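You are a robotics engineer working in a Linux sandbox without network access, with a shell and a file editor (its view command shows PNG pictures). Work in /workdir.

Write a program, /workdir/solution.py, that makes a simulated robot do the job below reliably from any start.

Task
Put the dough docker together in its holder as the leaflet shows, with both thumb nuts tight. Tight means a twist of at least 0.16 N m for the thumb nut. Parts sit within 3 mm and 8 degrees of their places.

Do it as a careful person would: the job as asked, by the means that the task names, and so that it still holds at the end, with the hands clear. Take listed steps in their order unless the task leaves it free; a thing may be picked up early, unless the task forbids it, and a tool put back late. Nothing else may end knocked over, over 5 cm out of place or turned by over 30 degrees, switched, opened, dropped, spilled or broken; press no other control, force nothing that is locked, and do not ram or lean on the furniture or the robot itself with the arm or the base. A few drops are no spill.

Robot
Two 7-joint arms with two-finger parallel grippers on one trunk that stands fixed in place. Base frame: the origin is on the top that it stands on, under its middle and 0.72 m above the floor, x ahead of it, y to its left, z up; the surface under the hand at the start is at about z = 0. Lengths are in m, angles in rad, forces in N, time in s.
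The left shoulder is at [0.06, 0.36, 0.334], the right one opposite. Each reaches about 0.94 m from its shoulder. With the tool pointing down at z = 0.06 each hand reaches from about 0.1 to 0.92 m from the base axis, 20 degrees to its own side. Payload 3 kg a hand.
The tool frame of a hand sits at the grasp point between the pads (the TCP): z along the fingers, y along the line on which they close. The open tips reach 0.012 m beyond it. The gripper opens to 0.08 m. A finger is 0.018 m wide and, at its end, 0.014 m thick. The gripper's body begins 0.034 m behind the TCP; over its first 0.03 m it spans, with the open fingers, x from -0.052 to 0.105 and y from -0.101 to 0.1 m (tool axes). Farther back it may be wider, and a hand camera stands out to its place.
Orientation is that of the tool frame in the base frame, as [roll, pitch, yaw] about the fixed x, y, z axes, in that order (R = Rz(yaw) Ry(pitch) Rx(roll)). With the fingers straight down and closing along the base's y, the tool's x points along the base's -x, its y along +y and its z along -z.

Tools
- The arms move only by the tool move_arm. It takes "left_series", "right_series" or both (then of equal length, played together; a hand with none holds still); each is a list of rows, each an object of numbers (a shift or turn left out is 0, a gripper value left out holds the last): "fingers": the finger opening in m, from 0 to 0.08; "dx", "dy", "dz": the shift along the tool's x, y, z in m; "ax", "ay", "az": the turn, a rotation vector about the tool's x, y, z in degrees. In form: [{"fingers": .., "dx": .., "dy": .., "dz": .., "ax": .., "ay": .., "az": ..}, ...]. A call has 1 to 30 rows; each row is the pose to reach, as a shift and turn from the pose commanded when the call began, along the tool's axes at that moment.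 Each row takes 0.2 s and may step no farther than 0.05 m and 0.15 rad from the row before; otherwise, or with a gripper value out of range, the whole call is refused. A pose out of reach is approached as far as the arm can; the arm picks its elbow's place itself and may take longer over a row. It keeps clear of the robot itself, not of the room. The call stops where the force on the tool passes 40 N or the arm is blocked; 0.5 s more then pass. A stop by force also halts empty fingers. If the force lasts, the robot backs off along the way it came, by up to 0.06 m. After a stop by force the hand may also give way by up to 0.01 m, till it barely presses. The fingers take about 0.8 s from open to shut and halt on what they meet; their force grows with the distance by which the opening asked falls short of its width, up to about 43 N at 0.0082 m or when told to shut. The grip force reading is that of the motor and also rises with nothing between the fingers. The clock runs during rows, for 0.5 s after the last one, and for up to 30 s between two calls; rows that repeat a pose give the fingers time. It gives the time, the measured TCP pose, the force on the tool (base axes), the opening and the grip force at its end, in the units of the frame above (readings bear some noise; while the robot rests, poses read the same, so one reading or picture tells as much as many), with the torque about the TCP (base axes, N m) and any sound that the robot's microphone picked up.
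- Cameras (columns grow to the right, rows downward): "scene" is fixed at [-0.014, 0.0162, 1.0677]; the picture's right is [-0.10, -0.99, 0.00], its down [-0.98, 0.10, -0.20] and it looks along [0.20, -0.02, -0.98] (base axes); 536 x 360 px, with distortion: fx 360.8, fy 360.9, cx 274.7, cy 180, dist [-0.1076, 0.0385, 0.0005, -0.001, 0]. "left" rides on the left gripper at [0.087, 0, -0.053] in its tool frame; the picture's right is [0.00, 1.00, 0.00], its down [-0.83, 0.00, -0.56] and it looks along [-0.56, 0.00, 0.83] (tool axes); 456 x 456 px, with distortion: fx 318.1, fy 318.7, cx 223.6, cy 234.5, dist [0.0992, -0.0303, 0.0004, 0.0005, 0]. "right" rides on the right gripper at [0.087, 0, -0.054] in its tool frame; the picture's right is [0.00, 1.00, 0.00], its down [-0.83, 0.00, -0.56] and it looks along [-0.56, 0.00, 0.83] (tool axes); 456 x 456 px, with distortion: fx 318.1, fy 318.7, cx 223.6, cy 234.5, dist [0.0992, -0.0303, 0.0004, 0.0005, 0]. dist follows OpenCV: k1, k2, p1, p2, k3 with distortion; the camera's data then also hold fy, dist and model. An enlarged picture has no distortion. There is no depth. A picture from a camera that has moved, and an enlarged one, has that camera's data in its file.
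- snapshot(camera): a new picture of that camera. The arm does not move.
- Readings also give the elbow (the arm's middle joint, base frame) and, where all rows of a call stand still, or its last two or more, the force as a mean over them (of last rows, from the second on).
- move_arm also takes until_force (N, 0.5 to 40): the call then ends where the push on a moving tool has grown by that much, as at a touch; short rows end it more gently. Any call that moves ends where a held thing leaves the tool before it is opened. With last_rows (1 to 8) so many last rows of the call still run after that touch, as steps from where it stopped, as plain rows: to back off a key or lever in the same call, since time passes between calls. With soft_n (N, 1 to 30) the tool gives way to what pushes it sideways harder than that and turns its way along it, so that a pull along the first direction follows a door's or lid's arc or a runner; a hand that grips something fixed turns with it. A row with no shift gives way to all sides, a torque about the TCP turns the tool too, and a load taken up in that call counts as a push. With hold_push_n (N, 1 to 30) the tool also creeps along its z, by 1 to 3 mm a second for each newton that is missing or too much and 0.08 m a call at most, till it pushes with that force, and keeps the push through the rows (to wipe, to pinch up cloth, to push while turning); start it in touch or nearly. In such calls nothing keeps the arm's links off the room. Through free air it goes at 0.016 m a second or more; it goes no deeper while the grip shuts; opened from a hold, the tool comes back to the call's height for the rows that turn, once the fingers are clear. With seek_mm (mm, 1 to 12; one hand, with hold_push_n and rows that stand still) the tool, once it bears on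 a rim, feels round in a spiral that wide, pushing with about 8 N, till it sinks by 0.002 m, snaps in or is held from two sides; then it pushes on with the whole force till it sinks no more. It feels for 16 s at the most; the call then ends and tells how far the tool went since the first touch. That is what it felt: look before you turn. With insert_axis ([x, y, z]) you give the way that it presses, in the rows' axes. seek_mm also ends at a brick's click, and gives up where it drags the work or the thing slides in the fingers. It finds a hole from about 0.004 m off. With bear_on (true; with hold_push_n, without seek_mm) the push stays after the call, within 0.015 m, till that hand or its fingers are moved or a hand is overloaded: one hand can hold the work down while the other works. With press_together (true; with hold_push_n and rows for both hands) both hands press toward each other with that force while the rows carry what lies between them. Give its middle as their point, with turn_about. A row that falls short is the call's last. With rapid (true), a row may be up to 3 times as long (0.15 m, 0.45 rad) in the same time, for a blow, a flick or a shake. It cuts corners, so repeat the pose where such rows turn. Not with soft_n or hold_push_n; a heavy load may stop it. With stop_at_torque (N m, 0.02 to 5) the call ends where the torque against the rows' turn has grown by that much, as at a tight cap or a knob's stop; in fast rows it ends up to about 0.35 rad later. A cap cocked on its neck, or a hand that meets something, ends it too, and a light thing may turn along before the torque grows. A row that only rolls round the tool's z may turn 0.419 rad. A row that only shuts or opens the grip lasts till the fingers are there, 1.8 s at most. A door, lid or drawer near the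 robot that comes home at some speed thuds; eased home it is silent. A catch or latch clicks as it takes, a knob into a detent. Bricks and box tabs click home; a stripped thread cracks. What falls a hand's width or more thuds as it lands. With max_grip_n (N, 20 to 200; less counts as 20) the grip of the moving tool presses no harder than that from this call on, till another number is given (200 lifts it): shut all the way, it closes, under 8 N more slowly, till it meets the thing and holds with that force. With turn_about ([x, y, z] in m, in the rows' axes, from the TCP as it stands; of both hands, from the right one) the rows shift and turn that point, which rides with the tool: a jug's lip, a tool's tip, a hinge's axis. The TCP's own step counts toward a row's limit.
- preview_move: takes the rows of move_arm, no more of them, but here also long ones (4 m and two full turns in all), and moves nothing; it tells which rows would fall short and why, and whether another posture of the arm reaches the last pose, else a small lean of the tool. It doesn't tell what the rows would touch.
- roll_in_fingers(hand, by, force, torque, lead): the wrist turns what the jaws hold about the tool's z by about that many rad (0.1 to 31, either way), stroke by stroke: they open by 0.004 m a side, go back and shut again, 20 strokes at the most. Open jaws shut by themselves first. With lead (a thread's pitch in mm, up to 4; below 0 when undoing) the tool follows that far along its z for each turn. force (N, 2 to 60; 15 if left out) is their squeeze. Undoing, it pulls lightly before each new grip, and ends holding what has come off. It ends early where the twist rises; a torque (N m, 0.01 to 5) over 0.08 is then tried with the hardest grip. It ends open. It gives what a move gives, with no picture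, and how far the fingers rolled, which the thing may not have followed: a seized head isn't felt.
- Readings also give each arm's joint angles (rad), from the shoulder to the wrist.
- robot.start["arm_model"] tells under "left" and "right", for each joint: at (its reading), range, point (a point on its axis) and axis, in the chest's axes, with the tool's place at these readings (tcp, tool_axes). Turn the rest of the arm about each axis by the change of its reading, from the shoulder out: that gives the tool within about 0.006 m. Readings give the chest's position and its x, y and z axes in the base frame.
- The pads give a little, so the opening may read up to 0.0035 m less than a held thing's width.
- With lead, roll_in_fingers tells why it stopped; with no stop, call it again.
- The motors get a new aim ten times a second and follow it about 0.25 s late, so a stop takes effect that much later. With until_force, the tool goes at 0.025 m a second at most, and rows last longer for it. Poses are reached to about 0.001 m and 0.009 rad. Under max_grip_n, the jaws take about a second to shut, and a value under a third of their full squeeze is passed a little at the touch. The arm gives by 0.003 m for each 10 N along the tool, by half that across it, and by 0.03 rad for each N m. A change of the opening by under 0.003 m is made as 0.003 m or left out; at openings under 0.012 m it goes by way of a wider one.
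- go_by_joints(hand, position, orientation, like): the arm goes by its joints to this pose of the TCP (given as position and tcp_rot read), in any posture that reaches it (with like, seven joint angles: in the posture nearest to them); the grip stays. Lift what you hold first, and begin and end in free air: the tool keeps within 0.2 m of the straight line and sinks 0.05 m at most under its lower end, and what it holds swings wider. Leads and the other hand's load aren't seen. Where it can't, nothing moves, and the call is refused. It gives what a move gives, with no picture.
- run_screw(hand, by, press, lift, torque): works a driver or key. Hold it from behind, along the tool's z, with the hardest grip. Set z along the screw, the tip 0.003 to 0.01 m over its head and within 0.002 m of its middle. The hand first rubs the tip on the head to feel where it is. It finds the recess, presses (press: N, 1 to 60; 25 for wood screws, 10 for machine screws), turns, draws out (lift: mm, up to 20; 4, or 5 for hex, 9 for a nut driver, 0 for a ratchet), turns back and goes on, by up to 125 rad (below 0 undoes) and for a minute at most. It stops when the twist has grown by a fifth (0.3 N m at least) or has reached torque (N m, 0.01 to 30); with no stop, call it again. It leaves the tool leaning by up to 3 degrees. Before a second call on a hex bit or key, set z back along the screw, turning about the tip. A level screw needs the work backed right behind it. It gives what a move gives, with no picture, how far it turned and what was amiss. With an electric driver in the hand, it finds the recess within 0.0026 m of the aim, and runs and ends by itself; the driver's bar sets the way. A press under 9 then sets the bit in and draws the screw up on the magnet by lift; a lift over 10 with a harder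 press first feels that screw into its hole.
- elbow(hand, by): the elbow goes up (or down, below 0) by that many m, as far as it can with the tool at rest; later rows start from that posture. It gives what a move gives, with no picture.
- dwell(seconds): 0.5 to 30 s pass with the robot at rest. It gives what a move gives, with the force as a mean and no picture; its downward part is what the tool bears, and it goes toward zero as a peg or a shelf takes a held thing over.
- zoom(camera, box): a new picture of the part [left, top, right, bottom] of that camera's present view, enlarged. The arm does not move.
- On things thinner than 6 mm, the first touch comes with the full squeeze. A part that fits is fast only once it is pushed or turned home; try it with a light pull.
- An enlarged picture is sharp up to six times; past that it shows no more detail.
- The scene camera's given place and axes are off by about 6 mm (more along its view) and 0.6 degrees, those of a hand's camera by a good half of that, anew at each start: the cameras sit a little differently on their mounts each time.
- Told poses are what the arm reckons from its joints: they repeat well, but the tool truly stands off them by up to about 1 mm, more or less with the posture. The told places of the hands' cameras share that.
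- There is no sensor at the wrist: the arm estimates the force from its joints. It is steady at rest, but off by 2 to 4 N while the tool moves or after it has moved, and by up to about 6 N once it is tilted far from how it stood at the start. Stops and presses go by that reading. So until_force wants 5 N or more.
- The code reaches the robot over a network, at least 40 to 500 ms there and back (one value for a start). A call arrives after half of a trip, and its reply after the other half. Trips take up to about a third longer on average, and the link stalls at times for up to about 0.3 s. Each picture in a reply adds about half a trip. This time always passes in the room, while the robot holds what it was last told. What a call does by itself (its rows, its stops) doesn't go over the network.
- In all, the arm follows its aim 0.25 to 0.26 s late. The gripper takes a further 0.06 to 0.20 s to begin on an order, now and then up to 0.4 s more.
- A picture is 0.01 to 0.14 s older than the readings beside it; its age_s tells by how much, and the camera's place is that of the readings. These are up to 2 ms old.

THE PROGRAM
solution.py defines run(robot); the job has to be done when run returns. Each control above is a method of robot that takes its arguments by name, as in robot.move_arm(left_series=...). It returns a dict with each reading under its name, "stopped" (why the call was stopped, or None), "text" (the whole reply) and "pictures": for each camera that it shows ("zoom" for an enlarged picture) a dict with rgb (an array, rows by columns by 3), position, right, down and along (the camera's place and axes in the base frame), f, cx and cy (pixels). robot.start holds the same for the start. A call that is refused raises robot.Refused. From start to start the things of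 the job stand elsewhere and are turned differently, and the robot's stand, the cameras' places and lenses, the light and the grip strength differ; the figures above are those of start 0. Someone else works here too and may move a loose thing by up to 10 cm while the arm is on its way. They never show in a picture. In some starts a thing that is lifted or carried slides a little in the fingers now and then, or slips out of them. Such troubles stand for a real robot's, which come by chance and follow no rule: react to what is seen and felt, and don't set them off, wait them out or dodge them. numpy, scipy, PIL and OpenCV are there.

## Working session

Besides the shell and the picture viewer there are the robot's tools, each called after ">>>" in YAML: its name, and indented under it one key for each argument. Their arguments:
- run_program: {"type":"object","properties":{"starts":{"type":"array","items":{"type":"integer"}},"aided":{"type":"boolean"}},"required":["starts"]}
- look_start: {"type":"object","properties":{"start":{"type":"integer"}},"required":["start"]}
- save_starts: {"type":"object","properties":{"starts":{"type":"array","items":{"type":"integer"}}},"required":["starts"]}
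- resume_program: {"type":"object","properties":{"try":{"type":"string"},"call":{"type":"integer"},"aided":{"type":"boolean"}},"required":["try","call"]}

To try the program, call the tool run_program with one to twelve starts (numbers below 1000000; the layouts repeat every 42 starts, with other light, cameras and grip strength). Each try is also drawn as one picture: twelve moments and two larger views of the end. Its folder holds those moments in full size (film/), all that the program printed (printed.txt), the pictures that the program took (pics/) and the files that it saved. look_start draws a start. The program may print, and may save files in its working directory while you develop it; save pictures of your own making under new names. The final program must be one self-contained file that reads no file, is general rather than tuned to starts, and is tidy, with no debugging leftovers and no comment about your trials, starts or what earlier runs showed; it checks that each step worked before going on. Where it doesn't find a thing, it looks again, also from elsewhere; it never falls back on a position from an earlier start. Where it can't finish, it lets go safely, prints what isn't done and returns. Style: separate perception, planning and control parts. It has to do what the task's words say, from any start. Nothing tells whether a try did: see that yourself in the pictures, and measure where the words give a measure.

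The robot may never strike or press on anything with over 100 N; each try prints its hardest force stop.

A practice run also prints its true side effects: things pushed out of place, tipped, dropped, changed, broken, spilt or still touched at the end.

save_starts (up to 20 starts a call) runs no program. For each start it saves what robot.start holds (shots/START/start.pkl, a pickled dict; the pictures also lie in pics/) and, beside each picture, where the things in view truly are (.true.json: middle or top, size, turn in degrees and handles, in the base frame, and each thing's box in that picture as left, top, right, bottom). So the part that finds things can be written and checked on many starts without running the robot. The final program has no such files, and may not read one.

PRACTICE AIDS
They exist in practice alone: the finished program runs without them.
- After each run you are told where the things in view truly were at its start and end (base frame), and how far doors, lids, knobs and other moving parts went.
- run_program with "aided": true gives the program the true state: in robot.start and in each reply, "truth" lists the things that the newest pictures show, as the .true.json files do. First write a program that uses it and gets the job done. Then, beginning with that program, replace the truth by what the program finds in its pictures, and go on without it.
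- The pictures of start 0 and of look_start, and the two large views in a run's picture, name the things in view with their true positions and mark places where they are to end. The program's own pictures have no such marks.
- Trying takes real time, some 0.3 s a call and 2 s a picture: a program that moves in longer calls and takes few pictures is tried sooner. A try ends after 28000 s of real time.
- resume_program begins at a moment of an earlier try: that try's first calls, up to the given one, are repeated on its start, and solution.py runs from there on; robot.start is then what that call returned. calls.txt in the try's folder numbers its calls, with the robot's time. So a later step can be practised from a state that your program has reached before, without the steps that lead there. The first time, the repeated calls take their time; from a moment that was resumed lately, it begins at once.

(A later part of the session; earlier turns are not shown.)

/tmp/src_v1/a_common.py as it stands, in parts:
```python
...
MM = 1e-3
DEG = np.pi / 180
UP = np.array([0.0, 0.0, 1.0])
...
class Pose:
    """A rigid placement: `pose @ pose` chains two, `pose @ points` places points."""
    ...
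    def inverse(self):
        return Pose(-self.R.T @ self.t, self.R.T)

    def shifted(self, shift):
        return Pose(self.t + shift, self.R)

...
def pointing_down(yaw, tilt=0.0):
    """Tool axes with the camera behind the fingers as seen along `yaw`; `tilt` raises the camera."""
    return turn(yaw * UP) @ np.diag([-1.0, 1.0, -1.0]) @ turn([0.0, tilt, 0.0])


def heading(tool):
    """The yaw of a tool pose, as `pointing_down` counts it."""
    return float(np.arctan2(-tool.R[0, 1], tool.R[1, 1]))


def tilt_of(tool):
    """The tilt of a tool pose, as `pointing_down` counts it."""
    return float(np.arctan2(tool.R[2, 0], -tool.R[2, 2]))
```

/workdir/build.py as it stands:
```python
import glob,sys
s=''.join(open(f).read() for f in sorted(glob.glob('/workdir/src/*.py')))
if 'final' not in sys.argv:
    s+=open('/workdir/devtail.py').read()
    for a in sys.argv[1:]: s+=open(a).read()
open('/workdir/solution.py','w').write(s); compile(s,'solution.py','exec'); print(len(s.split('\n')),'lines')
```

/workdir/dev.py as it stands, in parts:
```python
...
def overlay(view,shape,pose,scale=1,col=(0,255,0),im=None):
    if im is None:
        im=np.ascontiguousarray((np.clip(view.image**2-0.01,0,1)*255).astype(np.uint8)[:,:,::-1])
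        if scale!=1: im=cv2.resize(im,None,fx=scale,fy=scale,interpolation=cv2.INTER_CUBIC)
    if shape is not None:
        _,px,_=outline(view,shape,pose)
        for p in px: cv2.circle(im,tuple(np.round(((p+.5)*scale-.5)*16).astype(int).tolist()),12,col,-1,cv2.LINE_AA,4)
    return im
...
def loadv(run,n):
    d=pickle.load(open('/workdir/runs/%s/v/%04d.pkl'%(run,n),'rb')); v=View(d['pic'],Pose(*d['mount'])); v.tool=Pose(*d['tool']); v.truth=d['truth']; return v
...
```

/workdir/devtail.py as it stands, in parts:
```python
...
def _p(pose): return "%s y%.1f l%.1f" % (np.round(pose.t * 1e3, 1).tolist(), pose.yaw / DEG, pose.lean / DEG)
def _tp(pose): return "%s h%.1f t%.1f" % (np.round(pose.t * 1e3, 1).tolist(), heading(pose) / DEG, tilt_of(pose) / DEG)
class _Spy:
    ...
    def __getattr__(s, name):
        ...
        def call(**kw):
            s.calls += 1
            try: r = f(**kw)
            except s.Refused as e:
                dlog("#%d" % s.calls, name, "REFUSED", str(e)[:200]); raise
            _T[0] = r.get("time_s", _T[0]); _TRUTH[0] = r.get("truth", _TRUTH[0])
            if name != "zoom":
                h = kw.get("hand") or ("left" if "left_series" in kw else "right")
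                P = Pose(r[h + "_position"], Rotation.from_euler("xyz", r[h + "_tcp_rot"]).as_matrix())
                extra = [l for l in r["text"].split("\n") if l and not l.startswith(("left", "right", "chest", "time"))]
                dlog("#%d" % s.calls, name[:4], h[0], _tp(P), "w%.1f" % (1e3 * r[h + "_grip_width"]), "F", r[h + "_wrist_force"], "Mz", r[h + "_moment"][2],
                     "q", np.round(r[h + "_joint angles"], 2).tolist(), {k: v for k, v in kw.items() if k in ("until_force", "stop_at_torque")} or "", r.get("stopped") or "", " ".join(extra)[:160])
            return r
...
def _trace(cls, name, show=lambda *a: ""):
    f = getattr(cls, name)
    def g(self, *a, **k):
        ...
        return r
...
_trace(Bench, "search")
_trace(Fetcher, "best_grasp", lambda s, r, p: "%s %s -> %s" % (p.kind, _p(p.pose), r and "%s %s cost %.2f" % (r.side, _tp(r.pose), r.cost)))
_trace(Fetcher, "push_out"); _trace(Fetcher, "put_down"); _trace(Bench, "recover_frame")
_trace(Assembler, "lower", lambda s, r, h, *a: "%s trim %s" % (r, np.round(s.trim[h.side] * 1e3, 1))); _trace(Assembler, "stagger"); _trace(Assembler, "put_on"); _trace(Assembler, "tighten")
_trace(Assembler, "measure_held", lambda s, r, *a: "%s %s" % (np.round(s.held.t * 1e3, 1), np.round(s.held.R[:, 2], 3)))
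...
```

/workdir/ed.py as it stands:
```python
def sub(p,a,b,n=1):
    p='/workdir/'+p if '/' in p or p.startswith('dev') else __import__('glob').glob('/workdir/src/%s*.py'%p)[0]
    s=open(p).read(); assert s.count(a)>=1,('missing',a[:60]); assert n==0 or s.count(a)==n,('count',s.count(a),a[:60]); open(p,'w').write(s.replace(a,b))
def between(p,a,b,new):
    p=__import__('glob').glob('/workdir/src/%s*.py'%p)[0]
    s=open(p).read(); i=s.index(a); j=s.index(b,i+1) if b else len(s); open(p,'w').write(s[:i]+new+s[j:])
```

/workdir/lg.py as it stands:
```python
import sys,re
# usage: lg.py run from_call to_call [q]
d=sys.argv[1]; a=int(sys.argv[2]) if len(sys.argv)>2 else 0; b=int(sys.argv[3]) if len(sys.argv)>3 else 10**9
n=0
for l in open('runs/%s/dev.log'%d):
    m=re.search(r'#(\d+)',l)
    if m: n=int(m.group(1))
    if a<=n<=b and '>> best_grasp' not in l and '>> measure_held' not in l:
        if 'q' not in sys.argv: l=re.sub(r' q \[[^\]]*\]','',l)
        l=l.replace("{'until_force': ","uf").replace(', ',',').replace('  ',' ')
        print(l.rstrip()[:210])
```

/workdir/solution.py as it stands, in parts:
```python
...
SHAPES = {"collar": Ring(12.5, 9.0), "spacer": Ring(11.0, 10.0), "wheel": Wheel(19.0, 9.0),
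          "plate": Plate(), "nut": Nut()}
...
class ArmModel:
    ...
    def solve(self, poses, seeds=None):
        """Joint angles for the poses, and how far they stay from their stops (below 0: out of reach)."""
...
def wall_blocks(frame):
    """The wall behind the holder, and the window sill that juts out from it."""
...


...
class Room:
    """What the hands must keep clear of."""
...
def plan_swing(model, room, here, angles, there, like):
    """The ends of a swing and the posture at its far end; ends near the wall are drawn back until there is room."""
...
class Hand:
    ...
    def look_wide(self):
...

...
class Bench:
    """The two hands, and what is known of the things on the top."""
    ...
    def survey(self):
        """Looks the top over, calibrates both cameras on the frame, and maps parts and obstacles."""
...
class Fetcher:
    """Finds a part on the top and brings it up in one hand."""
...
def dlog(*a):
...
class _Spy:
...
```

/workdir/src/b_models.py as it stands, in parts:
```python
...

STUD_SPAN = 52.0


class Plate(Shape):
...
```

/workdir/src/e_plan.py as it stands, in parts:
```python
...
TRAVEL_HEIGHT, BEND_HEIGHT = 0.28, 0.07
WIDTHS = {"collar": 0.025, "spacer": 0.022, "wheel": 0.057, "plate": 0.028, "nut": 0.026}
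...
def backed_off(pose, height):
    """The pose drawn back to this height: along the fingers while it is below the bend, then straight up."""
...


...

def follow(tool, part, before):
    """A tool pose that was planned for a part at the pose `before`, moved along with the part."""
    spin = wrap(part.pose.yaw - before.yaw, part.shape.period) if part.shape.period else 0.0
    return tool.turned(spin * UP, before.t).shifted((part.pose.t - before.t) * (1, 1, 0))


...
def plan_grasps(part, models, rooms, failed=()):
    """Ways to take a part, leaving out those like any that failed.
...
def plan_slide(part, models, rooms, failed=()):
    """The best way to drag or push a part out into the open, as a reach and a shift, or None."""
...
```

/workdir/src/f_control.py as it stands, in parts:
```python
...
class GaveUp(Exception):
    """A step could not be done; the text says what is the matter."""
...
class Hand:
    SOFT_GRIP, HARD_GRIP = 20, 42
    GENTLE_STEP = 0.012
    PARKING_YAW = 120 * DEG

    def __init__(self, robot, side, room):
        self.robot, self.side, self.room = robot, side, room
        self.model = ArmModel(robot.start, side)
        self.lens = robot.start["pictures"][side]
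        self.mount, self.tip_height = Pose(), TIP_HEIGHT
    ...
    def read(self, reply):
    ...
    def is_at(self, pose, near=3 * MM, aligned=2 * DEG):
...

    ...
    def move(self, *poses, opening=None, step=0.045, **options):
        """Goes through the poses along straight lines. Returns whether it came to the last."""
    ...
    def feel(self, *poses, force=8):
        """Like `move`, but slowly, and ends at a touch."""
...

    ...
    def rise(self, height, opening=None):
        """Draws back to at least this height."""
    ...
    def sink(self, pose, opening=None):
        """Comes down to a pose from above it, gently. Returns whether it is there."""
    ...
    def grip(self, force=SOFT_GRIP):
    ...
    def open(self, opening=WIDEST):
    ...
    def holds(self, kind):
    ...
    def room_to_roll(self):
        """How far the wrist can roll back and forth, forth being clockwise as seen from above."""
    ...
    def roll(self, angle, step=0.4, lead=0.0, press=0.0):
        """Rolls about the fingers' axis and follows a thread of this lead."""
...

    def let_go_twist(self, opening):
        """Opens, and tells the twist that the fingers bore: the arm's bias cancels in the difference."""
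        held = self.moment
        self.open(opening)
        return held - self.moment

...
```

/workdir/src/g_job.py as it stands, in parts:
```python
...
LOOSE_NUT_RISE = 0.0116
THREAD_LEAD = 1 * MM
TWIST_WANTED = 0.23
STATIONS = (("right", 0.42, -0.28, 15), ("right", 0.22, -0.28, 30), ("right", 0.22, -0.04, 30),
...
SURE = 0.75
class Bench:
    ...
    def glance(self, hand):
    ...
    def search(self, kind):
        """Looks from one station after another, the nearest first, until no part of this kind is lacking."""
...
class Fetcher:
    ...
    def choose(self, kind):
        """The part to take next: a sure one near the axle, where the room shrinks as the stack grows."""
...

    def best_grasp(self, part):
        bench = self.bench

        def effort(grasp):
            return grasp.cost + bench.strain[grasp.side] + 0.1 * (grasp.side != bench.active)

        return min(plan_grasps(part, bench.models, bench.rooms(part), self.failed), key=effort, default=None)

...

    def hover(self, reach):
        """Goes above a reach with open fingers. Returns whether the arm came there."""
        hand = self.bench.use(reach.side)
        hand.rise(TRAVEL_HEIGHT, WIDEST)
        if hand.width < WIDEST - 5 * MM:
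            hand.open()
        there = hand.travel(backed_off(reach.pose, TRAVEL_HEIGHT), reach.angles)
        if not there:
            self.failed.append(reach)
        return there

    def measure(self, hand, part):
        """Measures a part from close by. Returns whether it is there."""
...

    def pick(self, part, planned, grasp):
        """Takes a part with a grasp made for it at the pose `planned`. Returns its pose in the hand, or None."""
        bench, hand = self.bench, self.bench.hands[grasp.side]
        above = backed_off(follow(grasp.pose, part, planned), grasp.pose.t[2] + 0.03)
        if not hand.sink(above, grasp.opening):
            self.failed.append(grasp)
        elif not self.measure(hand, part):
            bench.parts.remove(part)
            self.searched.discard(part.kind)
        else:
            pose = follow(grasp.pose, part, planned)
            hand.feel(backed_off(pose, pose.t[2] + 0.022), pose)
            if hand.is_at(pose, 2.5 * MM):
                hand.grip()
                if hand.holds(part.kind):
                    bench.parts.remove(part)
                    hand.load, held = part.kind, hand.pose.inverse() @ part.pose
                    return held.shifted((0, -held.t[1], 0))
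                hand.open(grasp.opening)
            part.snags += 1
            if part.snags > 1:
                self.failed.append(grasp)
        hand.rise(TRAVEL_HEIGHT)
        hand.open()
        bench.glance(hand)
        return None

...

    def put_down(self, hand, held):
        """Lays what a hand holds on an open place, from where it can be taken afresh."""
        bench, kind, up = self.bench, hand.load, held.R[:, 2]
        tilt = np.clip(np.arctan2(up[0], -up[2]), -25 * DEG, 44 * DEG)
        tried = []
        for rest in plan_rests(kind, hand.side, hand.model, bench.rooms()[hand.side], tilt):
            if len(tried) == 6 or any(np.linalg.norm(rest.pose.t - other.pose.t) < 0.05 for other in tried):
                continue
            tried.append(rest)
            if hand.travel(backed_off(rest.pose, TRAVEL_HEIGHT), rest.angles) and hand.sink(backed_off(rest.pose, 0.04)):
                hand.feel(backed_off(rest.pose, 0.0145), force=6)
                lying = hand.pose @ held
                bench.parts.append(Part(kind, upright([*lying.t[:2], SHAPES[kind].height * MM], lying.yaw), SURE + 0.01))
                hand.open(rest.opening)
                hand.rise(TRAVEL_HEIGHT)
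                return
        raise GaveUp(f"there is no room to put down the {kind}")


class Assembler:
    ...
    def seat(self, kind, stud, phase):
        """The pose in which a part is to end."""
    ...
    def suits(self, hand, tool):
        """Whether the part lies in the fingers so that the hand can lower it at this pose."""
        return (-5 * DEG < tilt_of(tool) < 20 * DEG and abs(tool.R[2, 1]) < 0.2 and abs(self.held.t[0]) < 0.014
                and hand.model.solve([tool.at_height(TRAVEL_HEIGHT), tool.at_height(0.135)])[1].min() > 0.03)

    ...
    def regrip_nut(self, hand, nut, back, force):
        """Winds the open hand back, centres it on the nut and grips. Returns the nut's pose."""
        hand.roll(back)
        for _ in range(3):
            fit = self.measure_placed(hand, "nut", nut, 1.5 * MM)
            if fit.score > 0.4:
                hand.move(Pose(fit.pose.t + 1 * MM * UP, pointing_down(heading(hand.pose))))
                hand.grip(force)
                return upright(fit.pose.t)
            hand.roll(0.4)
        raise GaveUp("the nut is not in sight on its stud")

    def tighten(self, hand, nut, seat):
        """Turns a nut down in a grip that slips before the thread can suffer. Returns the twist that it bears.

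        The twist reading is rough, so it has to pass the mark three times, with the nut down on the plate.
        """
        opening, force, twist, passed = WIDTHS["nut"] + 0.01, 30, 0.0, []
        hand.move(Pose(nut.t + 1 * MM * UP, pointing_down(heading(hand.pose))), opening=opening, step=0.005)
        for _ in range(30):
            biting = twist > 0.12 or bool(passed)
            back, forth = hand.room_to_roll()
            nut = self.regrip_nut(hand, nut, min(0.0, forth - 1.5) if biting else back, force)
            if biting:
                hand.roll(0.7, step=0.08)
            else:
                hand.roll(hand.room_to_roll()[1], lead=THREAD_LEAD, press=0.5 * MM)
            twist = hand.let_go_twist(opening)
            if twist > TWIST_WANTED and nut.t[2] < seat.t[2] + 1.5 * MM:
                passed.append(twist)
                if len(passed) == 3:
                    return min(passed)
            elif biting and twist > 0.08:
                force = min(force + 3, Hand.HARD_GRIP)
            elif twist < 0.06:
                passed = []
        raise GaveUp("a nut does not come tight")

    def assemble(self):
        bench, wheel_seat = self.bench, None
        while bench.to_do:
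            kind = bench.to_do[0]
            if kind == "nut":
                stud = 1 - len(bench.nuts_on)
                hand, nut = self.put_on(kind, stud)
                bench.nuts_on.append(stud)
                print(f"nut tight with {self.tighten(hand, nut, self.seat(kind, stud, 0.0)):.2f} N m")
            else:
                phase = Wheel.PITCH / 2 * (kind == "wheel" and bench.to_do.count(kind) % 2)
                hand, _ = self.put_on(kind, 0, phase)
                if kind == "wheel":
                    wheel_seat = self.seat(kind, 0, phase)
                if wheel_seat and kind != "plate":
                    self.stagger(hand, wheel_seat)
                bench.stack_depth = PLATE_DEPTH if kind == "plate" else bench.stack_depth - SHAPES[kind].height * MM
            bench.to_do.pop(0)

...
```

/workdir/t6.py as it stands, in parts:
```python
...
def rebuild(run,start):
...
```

>>> run_program:
  starts: [16,6]

```text
start 16: the program ran to its end; ended at 18 s after 15 calls; force stops 0; side effects: none; picture: runs/020_start16/film.png
truly, at the start (base frame, m): brass collar middle [0.339, -0.224, 0.005], turned 5.0 degrees; pin wheel middle [0.084, -0.06, 0.005], turned -95.0 degrees; red spacer middle [0.161, 0.002, 0.005], turned -168.0 degrees; pin wheel middle [0.085, 0.17, 0.005], turned 38.0 degrees; red spacer middle [0.191, -0.331, 0.005], turned -10.0 degrees; pin wheel middle [0.172, 0.065, 0.005], turned 103.0 degrees; red spacer middle [0.268, -0.266, 0.005], turned 16.0 degrees; pin wheel middle [0.207, 0.156, 0.005], turned -152.0 degrees; red spacer middle [0.456, -0.011, 0.005], turned 170.0 degrees; pin wheel middle [0.278, 0.04, 0.005], turned 169.0 degrees; red spacer middle [0.168, -0.165, 0.005], turned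 -98.0 degrees; pin wheel middle [0.578, 0.05, 0.005], turned 121.0 degrees; brass collar middle [0.312, -0.141, 0.005], turned 27.0 degrees; side plate middle [0.4, -0.306, 0.005], turned -176.0 degrees; thumb nut middle [0.077, -0.181, 0.008], turned -28.0 degrees; thumb nut middle [0.271, -0.2, 0.008], turned 133.0 degrees
truly, at the end (base frame, m): pin wheel middle [0.084, -0.06, 0.005], turned -95.0 degrees; red spacer middle [0.161, 0.002, 0.005], turned -168.0 degrees; pin wheel middle [0.085, 0.17, 0.005], turned 38.0 degrees; pin wheel middle [0.172, 0.065, 0.005], turned 103.0 degrees; pin wheel middle [0.207, 0.156, 0.005], turned -152.0 degrees; red spacer middle [0.456, -0.011, 0.005], turned 170.0 degrees; pin wheel middle [0.278, 0.04, 0.005], turned 169.0 degrees; red spacer middle [0.168, -0.165, 0.005], turned -98.0 degrees; pin wheel middle [0.578, 0.05, 0.005], turned 121.0 degrees; brass collar middle [0.312, -0.141, 0.005], turned 27.0 degrees; thumb nut middle [0.077, -0.181, 0.008], turned -28.0 degrees; thumb nut middle [0.271, -0.2, 0.008], turned 133.0 degrees

start 6: the program ran to its end; ended at 16 s after 14 calls; force stops 0; side effects: none; picture: runs/020_start6/film.png
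truly, at the start (base frame, m): brass collar middle [0.365, -0.09, 0.005], turned -50.0 degrees; pin wheel middle [0.179, 0.306, 0.005], turned 95.0 degrees; red spacer middle [0.317, 0.227, 0.005], turned -79.0 degrees; pin wheel middle [0.175, 0.212, 0.005], turned -76.0 degrees; red spacer middle [0.267, -0.027, 0.005], turned 35.0 degrees; pin wheel middle [0.136, 0.044, 0.005], turned 130.0 degrees; red spacer middle [0.471, -0.031, 0.005], turned 127.0 degrees; pin wheel middle [0.551, 0.136, 0.005], turned 172.0 degrees; red spacer middle [0.364, 0.22, 0.005], turned -120.0 degrees; pin wheel middle [0.44, 0.185, 0.005], turned 153.0 degrees; red spacer middle [0.287, 0.182, 0.005], turned 159.0 degrees; pin wheel middle [0.492, 0.296, 0.005], turned 61.0 degrees; brass collar middle [0.404, -0.177, 0.005], turned -14.0 degrees; side plate middle [0.264, -0.152, 0.005], turned -9.0 degrees; thumb nut middle [0.183, -0.068, 0.008], turned 33.0 degrees; thumb nut middle [0.173, 0.116, 0.008], turned 82.0 degrees
truly, at the end (base frame, m): brass collar middle [0.365, -0.09, 0.005], turned -50.0 degrees; red spacer middle [0.317, 0.227, 0.005], turned -79.0 degrees; pin wheel middle [0.175, 0.212, 0.005], turned -76.0 degrees; red spacer middle [0.267, -0.027, 0.005], turned 35.0 degrees; pin wheel middle [0.136, 0.044, 0.005], turned 130.0 degrees; red spacer middle [0.471, -0.031, 0.005], turned 127.0 degrees; pin wheel middle [0.551, 0.136, 0.005], turned 172.0 degrees; red spacer middle [0.364, 0.22, 0.005], turned -120.0 degrees; pin wheel middle [0.44, 0.185, 0.005], turned 153.0 degrees; red spacer middle [0.287, 0.182, 0.005], turned 159.0 degrees; pin wheel middle [0.492, 0.296, 0.005], turned 61.0 degrees; brass collar middle [0.404, -0.177, 0.005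], turned -14.0 degrees; side plate middle [0.264, -0.152, 0.005], turned -9.0 degrees; thumb nut middle [0.183, -0.068, 0.008], turned 33.0 degrees; thumb nut middle [0.173, 0.116, 0.008], turned 82.0 degrees
```

```bash
cd /workdir && python3 lg.py 020_start16 | cut -c1-120; cat > t12.py <<'E'
from t6 import *
ims=[]
for run in ('020_start16','020_start6'):
    ns=sorted(int(f[-8:-4]) for f in glob.glob('runs/%s/v/*.pkl'%run))
    ims.append(np.hstack([cv2.resize(overlay(loadv(run,n),None,None)[::-1,::-1],(300,300)) for n in ns]))
cv2.imwrite('view/m.png',np.vstack(ims))
E
python3 t12.py
```

```text
  1.9 #1 move l [450.5,-2.5,408.6] h-0.3 t-0.4 w80.1 F [0.5,0.8,0.0] Mz -0.21
  5.5 #2 go_b l [218.3,700.8,479.9] h65.1 t0.0 w80.1 F [0.6,-0.4,-0.8] Mz -0.1
  6.9 #3 move l [218.7,700.7,479.6] h65.2 t-25.0 w80.1 F [-0.4,-0.5,0.1] Mz -0.07
  8.6 #5 move l [218.8,700.8,479.6] h100.0 t-25.0 w80.1 F [-0.2,0.0,0.9] Mz 0.12
 10.3 #7 move l [218.6,701.2,480.0] h140.0 t-25.0 w80.1 F [0.1,-0.3,0.8] Mz -0.01
 12.9 #9 go_b r [218.6,-700.9,479.7] h-65.2 t-0.2 w80.1 F [-0.8,0.1,-2.4] Mz -0.09
 14.3 #10 move r [219.1,-700.6,480.2] h-64.9 t-24.6 w80.1 F [-1.1,-0.3,-1.9] Mz 0.04
 16.0 #12 move r [218.8,-700.4,480.2] h-100.1 t-25.3 w80.1 F [-1.6,-1.4,-2.2] Mz 0.08
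 17.8 #14 move r [218.2,-700.3,480.0] h-140.3 t-24.5 w80.1 F [-0.3,-0.1,-2.5] Mz 0.07
```

View /workdir/view/m.png

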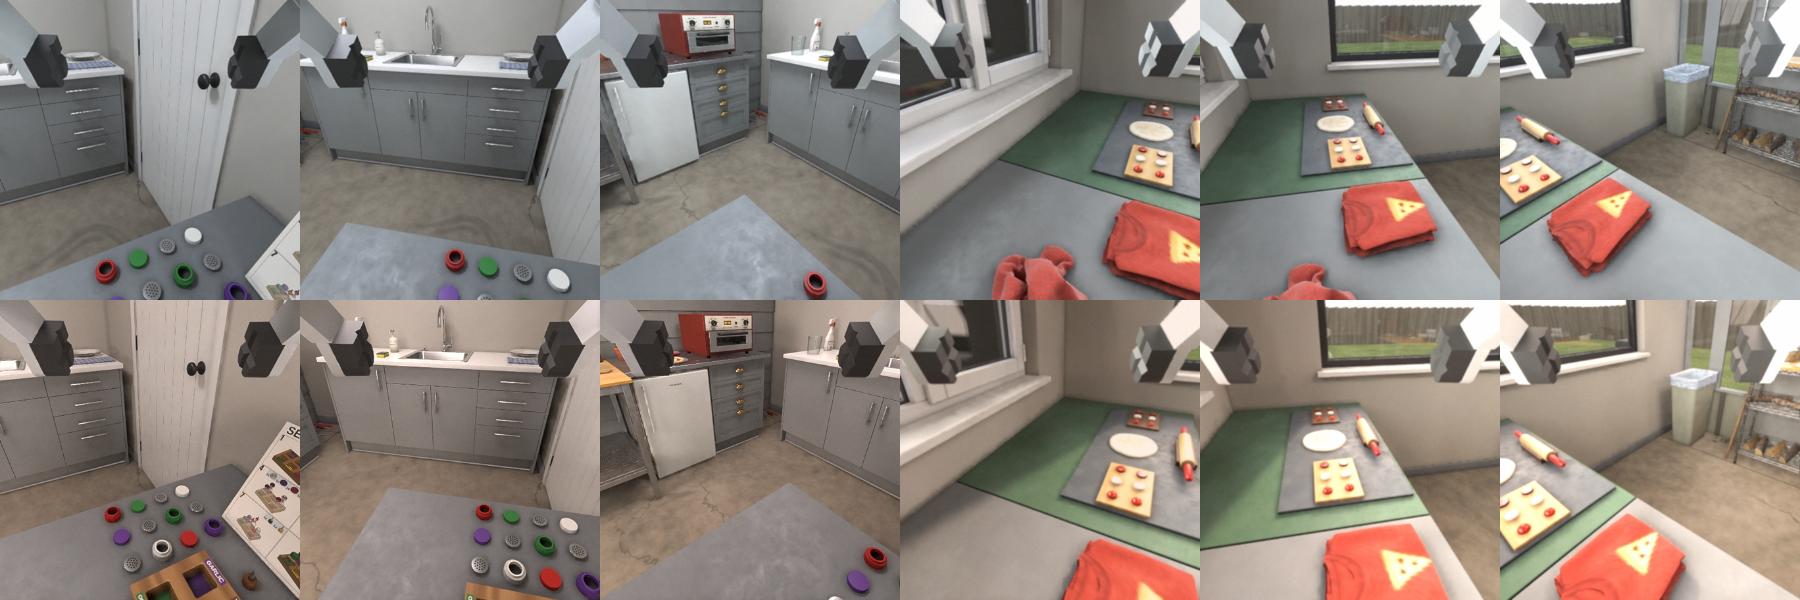

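```bash
cd /workdir && python3 - <<'E'
from ed import *
between('g','    def best_grasp(self, part):','    def hover(self, reach):','''    def best_way(self, part):
        """A reach at which to take a part, or one with a shift by which to slide it out first; None if there is neither.

        A wheel's pins give no hold to a hand that leans far.
        """
        bench, rooms = self.bench, self.bench.rooms(part)

        def effort(grasp):
            return grasp.cost + bench.strain[grasp.side] + 0.1 * (grasp.side != bench.active)

        grasp = min(plan_grasps(part, bench.models, rooms, self.failed), key=effort, default=None)
        if part.score > SURE and (grasp is None or (part.kind == "wheel" and not is_upright(grasp.pose))):
            return plan_slide(part, bench.models, rooms, self.failed) or (grasp, None)
        return grasp, None

    def fetch(self, kind):
        """Returns the hand that holds a part of this kind, and the part's pose in the tool's frame."""
        bench = self.bench
        for _ in range(24):
            part = self.choose(kind)
            planned, (reach, shift) = part.pose, self.best_way(part)
            if reach is None:
                self.pass_over(part)
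            elif self.hover(reach) and not bench.glance(bench.hands[reach.side]):
                hand = bench.hands[reach.side]
                if shift is not None:
                    self.slide(part, planned, reach, shift)
                elif self.close_on(part, planned, reach):
                    bench.parts.remove(part)
                    hand.load, held = kind, hand.pose.inverse() @ part.pose
                    return hand, held.shifted((0, -held.t[1], 0))
                hand.rise(TRAVEL_HEIGHT)
                hand.open()
                bench.glance(hand)
        raise GaveUp(f"no {kind} could be picked up")

    def pass_over(self, part):
        """Lets others of its kind go before a part that cannot be reached; in the end, failed ways get a new chance."""
        part.snags += 1
        if part.score < SURE or part.snags > 5:
            self.forget(part)
        elif part.snags > 3:
            self.failed.clear()

    def forget(self, part):
        self.bench.parts.remove(part)
        self.searched.discard(part.kind)

''')
between('g','    def pick(self, part, planned, grasp):','    def put_down(self, hand, held):','''    def close_on(self, part, planned, grasp):
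        """Grips a part with a grasp made for it at the pose `planned`. Returns whether it is between the fingers."""
        hand = self.bench.hands[grasp.side]
        if not hand.sink(backed_off(follow(grasp.pose, part, planned), grasp.pose.t[2] + 0.03), grasp.opening):
            self.failed.append(grasp)
            return False
        if not self.measure(hand, part):
            self.forget(part)
            return False
        pose = follow(grasp.pose, part, planned)
        hand.feel(backed_off(pose, pose.t[2] + 0.022), pose)
        if hand.is_at(pose, 2.5 * MM):
            hand.grip()
            if hand.holds(part.kind) or (part.kind == "wheel" and not is_upright(pose) and hand.width > 0.03):
                return True
            hand.open(grasp.opening)
        part.snags += 1
        if part.snags > 1:
            self.failed.append(grasp)
        return False

    def slide(self, part, planned, reach, shift):
        """Drags or pushes a part over the top to where there is room to take it."""
        hand, pose = self.bench.hands[reach.side], follow(reach.pose, part, planned)
        if reach.closes:
            ready = self.close_on(part, planned, reach)
        else:
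            hand.open(reach.opening)
            ready = hand.sink(backed_off(pose, pose.t[2] + 0.015)) and hand.feel(pose)
            self.failed.append(reach)
        if ready:
            start = hand.pose
            if not hand.feel(start.shifted(shift * (1 if reach.closes else 1 + 0.005 / np.linalg.norm(shift))), force=12):
                self.failed.append(reach)
            part.pose = part.pose.shifted((hand.pose.t - start.t) * (1, 1, 0))
            if reach.closes:
                hand.open(reach.opening)
            else:
                hand.move(hand.pose.shifted(-0.004 * shift / np.linalg.norm(shift)))

''')
sub('g','''                hand.feel(backed_off(rest.pose, 0.0145), force=6)
''','''                hand.feel(rest.pose, force=6)
''')
sub('g','''        return (-5 * DEG < tilt_of(tool) < 20 * DEG and abs(tool.R[2, 1]) < 0.2 and abs(self.held.t[0]) < 0.014''','''        return (is_upright(tool) and abs(self.held.t[0]) < 0.014''')
sub('e','''def follow(tool, part, before):''','''def is_upright(tool):
    """Whether a hand leans little enough to lower a part over the studs."""
    return -5 * DEG < tilt_of(tool) < 20 * DEG and abs(tool.R[2, 1]) < 0.2


def follow(tool, part, before):''')
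between('g','    def tighten(self, hand, nut, seat):','    def assemble(self):','''    def tighten(self, hand, nut, seat):
        """Turns a nut down in a grip that slips before the thread can suffer. Returns the twist that it bears.

        Slipping fingers shake the wheels round, so the last turns go step by step and end when the twist rises.
        The twist reading is rough, so it has to pass the mark twice, with the nut down on the plate.
        """
        opening, passed = WIDTHS["nut"] + 0.01, []
        hand.move(Pose(nut.t + 1 * MM * UP, pointing_down(heading(hand.pose))), opening=opening, step=0.005)
        for _ in range(24):
            back, forth = hand.room_to_roll()
            nut = self.regrip_nut(hand, nut, back if forth < 1.5 else 0.0, Hand.NUT_GRIP)
            if nut.t[2] > seat.t[2] + 1.2 * MM:
                hand.roll(hand.room_to_roll()[1], lead=THREAD_LEAD, press=0.5 * MM)
                hand.open(opening)
                continue
            hand.roll_until_twist(TWIST_WANTED)
            twist = hand.let_go_twist(opening)
            passed += [twist] * (twist > TWIST_WANTED)
            if len(passed) == 2:
                return min(passed)
        raise GaveUp("a nut does not come tight")

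''')
sub('g','''        hand.roll(back)
        for _ in range(3):''','''        if back:
            hand.roll(back)
        for _ in range(3):''')
sub('f','''    def let_go_twist(self, opening):''','''    def roll_until_twist(self, rise, step=0.33):
        """Rolls on in short steps until the twist has risen by this much, or the wrist has no more room."""
        moments = [self.moment]
        while self.room_to_roll()[1] > step and moments[-1] < min(moments[-4:]) + rise:
            self.roll(step, step=0.17, lead=THREAD_LEAD)
            moments.append(self.moment)

    def let_go_twist(self, opening):''')
sub('f','''    SOFT_GRIP, HARD_GRIP = 20, 42''','''    SOFT_GRIP, NUT_GRIP = 20, 34''')
sub('g','''THREAD_LEAD = 1 * MM
''','')
sub('b','''STUD_SPAN = 52.0
''','''STUD_SPAN = 52.0
THREAD_LEAD = 1 * MM
''')
sub('g','''TWIST_WANTED = 0.23''','''TWIST_WANTED = 0.22''')
sub('devtail.py','''_trace(Fetcher, "best_grasp", lambda s, r, p: "%s %s -> %s" % (p.kind, _p(p.pose), r and "%s %s cost %.2f" % (r.side, _tp(r.pose), r.cost)))
_trace(Fetcher, "push_out");''','''_trace(Fetcher, "best_way", lambda s, r, p: "%s %s -> %s %s" % (p.kind, _p(p.pose), r[0] and "%s %s o%.0f w%.0f cost %.2f" % (r[0].side, _tp(r[0].pose), r[0].opening * 1e3, r[0].width * 1e3, r[0].cost), r[1]))
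_trace(Fetcher, "slide");''')
sub('devtail.py','''if name != "zoom":''','''if name not in ("zoom", "snapshot"):''')
sub('devtail.py','''_trace(Assembler, "tighten")''','''_trace(Assembler, "tighten", lambda s, r, h, n, seat: "%.2f seat %.1f" % (r, seat.t[2] * 1e3))''')
E
sed -i 's/best_grasp/best_way/' lg.py
python3 - <<'E'
import pickle
for s in (0,1,3,6,11,16,21,32,34,7,20,4): print(s, round(pickle.load(open('/workdir/shots/%d/start.pkl'%s,'rb'))['left_position'][0]*1e4))
E
grep -h -A1 "fit nut" runs/018_start0/dev.log | grep "fit nut" | tail -40 | cut -c1-80 | awk 'NR%3==0'; grep calibrate_camera runs/018_start0/dev.log runs/019_start7/dev.log runs/019_start20/dev.log | grep "<<"
```

```text
0 6297
1 5933
3 5300
6 5220
11 5314
16 6210
21 6238
32 5873
34 4906
7 5336
20 6007
4 5868
1143.8 #638 fit nut 0.94 [228.7, 21.2, 175.2] y-3.9 l0.0 d [-0.3, 0.4, -0.9]
1147.6 #641 fit nut 0.82 [229.4, 21.1, 174.7] y-5.6 l0.1 d [0.7, -0.0, 1.0]
1158.1 #647 fit nut 0.87 [228.2, 20.6, 174.7] y-0.9 l0.6 d [-0.2, 0.2, -0.9]
1168.7 #653 fit nut 0.86 [228.3, 19.5, 173.7] y-0.8 l0.6 d [0.0, -1.1, -0.9]
1179.5 #659 fit nut 0.89 [228.6, 19.5, 172.7] y1.7 l0.3 d [-0.3, -0.2, -0.6]
1189.9 #665 fit nut 0.86 [229.0, 19.6, 171.8] y0.1 l0.1 d [0.4, 0.1, 0.6]
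1200.8 #671 fit nut 0.86 [228.8, 19.8, 171.1] y2.3 l0.1 d [-0.1, 0.1, 0.8]
1211.5 #677 fit nut 0.89 [228.4, 19.6, 170.4] y-0.9 l0.4 d [0.0, 0.1, -1.1]
1222.0 #683 fit nut 0.87 [229.5, 20.1, 169.2] y2.9 l0.3 d [0.6, 0.2, 0.7]
1232.9 #689 fit nut 0.89 [228.4, 19.7, 169.1] y1.0 l0.3 d [0.2, 0.3, -1.0]
1241.6 #695 fit nut 0.86 [229.3, 20.7, 168.9] y2.2 l0.3 d [0.5, 0.9, 1.6]
1249.5 #701 fit nut 0.86 [229.3, 21.3, 168.7] y0.3 l0.4 d [-0.1, 0.5, 1.3]
1256.7 #707 fit nut 0.87 [229.4, 21.2, 168.8] y0.7 l0.3 d [-0.4, -0.2, 1.2]
runs/018_start0/dev.log:  53.7 << calibrate_camera left [ 1.59  0.79 -2.25] [-0.27 -0.05 -0.08] frame [229.9, 20.6, 163.0] y0.2 l0.2
runs/018_start0/dev.log:  76.4 << calibrate_camera right [ 1.14 -0.64 -3.55] [-0.19  0.29 -0.01] frame [230.1, 20.3, 163.2] y-0.3 l0.5
runs/019_start7/dev.log:  59.1 << calibrate_camera left [ 1.87 -3.64 -1.98] [ 0.03 -0.26 -0.21] frame [280.3, -30.6, 163.6] y0.1 l0.7
runs/019_start7/dev.log:  83.6 << calibrate_camera right [-1.39  1.46 -1.78] [ 0.2  -0.33  0.09] frame [280.2, -30.2, 164.2] y0.2 l0.9
runs/019_start20/dev.log:  55.2 << calibrate_camera left [-0.02  1.01  0.4 ] [ 0.08  0.01 -0.06] frame [229.3, -80.3, 163.3] y0.2 l0.2
runs/019_start20/dev.log:  78.3 << calibrate_camera right [-2.14 -1.64  3.7 ] [ 0.17 -0.2   0.03] frame [229.7, -79.7, 163.7] y-0.2 l0.4
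```

```bash
cd /workdir && grep -c slipped runs/01[89]_start*/printed.txt; python3 - <<'E'
import re
for run in ('018_start0','019_start6','019_start21'):
    L=open('/workdir/runs/%s/dev.log'%run).read().split('\n')
    W=[(i,float(re.search(r' w(-?[\d.]+) ',l).group(1)),l) for i,l in enumerate(L) if re.search(r' w(-?[\d.]+) ',l)]
    for (i,a,la),(j,b,lb) in zip(W,W[1:]):
        if 15<a<60 and b<a-6 and 'left the' in lb or ('stopped' in lb and 'force on the tool changed' not in lb): print(run,'\n  ',la[:75],'\n  ',lb[:75],lb[lb.find(']',lb.find(' q '))+1:][:200])
E
```

```text
runs/018_start0/printed.txt:1
runs/018_start1/printed.txt:0
runs/018_start2/printed.txt:0
runs/018_start3/printed.txt:0
runs/019_start1/printed.txt:1
runs/019_start16/printed.txt:0
runs/019_start20/printed.txt:0
runs/019_start21/printed.txt:2
runs/019_start34/printed.txt:0
runs/019_start4/printed.txt:0
runs/019_start5/printed.txt:0
runs/019_start6/printed.txt:2
runs/019_start7/printed.txt:0
runs/019_start8/printed.txt:0
018_start0 
    596.6 #347 go_b l [483.4, 180.2, 280.1] h-0.1 t44.0 w55.9 F [0.7, -0.8, -1 
    601.7 #348 move l [477.2, 190.1, 93.1] h0.3 t43.7 w55.9 F [0.7, -1.5, -2.0   stopped in row 19 (left hand): the arm was blocked (hand on something outside); the commanded pose is now the measured one the left wrist leant on something, up to 27 N stops so far: 1 stopped in ro
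018_start0 
    842.4 #462 move l [385.3, 180.9, 13.5] h-0.3 t0.1 w56.2 F [1.5, 0.1, -0.6] 
    844.2 #463 move l [385.5, 181.1, 143.0] h-0.2 t0.0 w35.4 F [1.4, 0.4, 0.2]   stopped in row 4 (left hand): the held thing left the tool; the commanded pose is now the measured one stops so far: 1 stopped in row 4 (left hand): the held thing left the tool; the commanded pose 
019_start6 
    230.9 #151 move l [180.7, 211.9, 15.8] h-1.3 t43.9 w55.9 F [-1.3, 0.5, -0. 
    238.4 #152 move l [233.1, 211.4, 159.6] h-0.9 t43.9 w36.0 F [-0.6, -0.2, -   stopped in row 5 (left hand): the held thing left the tool; the commanded pose is now the measured one stopped in row 5 (left hand): the held thing left the tool; the commanded pose is now the measu
019_start6 
    262.8 #164 move r [288.9, 221.0, 15.3] h61.3 t14.2 w55.2 F [0.7, 1.8, 1.7] 
    264.6 #165 move r [295.5, 232.9, 139.8] h61.2 t13.8 w35.3 F [-0.1, 1.5, -0   stopped in row 4 (right hand): the held thing left the tool; the commanded pose is now the measured one stopped in row 4 (right hand): the held thing left the tool; the commanded pose is now the mea
019_start21 
    227.4 #145 move r [303.9, 147.3, 15.5] h46.3 t14.2 w56.2 F [-0.1, 0.0, 0.6 
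    229.6 #146 move r [312.9, 156.0, 280.6] h46.3 t14.0 w46.8 F [1.0, 0.2, 0.4   stopped in row 7 (right hand): the held thing left the tool; the commanded pose is now the measured one heard: thud stopped in row 7 (right hand): the held thing left the tool; the commanded pose is
019_start21 
    249.3 #155 move l [339.8, 131.6, 13.7] h-56.8 t-0.2 w56.2 F [0.6, -1.7, 1. 
    250.9 #156 move l [339.6, 132.3, 206.2] h-56.8 t-0.5 w44.1 F [0.2, -0.6, -   stopped in row 6 (left hand): the held thing left the tool; the commanded pose is now the measured one stopped in row 6 (left hand): the held thing left the tool; the commanded pose is now the measu
```

```bash
cd /workdir && cat > hook_exp.py <<'E'

_DROP = [5868, 4975]
def _tr(names=None):
    return [(t["name"].split()[-1], np.round(np.array(t["centre"]) * 1e3, 1).tolist(), round(t["yaw"], 1)) for t in (_TRUTH[0] or []) if "centre" in t and t["name"].split()[-1] in names]
_tw1 = Hand.let_go_twist
def _tw(self, o):
    r = _tw1(self, o); self.look_wide()
    dlog("T", [int(y) % 30 for z, y in sorted((c[2], y) for n, c, y in _tr(("wheel",)))], _tr(("nut",))); return r
Hand.let_go_twist = _tw
_run1 = run
def _drops(robot):
    b = Bench(robot); b.survey(); F = Fetcher(b); rng = np.random.default_rng(1); F.searched = set(SHAPES)
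    for k in ["spacer", "nut", "collar", "spacer", "nut", "wheel", "plate"] * 7:
        F.searched = set(SHAPES)
        if _T[0] > 1100: break
        if not any(p.kind == k for p in b.parts): continue
        try: hand, held = F.fetch(k); hand.rise(rng.uniform(0.08, 0.28))
        except Slipped as e: dlog("REAL", e); hand = b.hands[b.active]
        except GaveUp as e: dlog("GAVEUP", e); continue
        at = hand.pose.t.copy(); hand.open(); hand.rise(TRAVEL_HEIGHT); robot.dwell(seconds=1.5); b.glance(hand)
        seen = [t for t in _TRUTH[0] if t["name"].endswith(k)]
        robot.snapshot(camera="scene"); seen += [t for t in _TRUTH[0] if t["name"].endswith(k)]
        dlog("DROP", robot.calls, k, np.round(at * 1e3).tolist(), "|", repr(sorted({(*t["centre"], t.get("tilt")) for t in seen})))
def run(robot):
    if round(robot.start["left_position"][0] * 1e4) not in _DROP: return _run1(robot)
    try: _drops(_Spy(robot))
    except Exception: dlog(_tb.format_exc())
E
python3 build.py hook_exp.py; python3 -m pyflakes solution.py 2>/dev/null | head; python3 - <<'E'
import sys; sys.argv=['x']
exec(open('/workdir/t6.py').read().split("if __name__")[0])
b=rebuild('019_start21',21); b.active='left'; b.strain={'left':0,'right':0}; F=Fetcher(b)
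for p in b.parts[:3]: r=F.best_way(p); print(p.kind,r[0] and r[0].cost,r[1])
h=b.hands['left']; h.room=Room(wall_blocks(b.frame),b.columns)
import time; t=time.time(); print([x.t if isinstance(x,Pose) else x for x in plan_swing(h.model,h.room,h.pose,h.angles,h.parking,h.model.solve([h.parking])[0][0])],time.time()-t)
E
```

```text
1957 lines
wheel 0.6088137704589937 None
spacer 0.1688235813931276 None
spacer 0.0382968309169476 None
[array([0.5838, 0.2721, 0.357 ]), array([-0.1801    ,  0.77559219,  0.48      ]), array([-2.09446350e+00, -2.55056757e-01,  9.72811231e-05,  1.97022242e+00,
       -5.52245909e-05,  1.42646918e+00,  1.38492368e-05])] 0.02556753158569336
```

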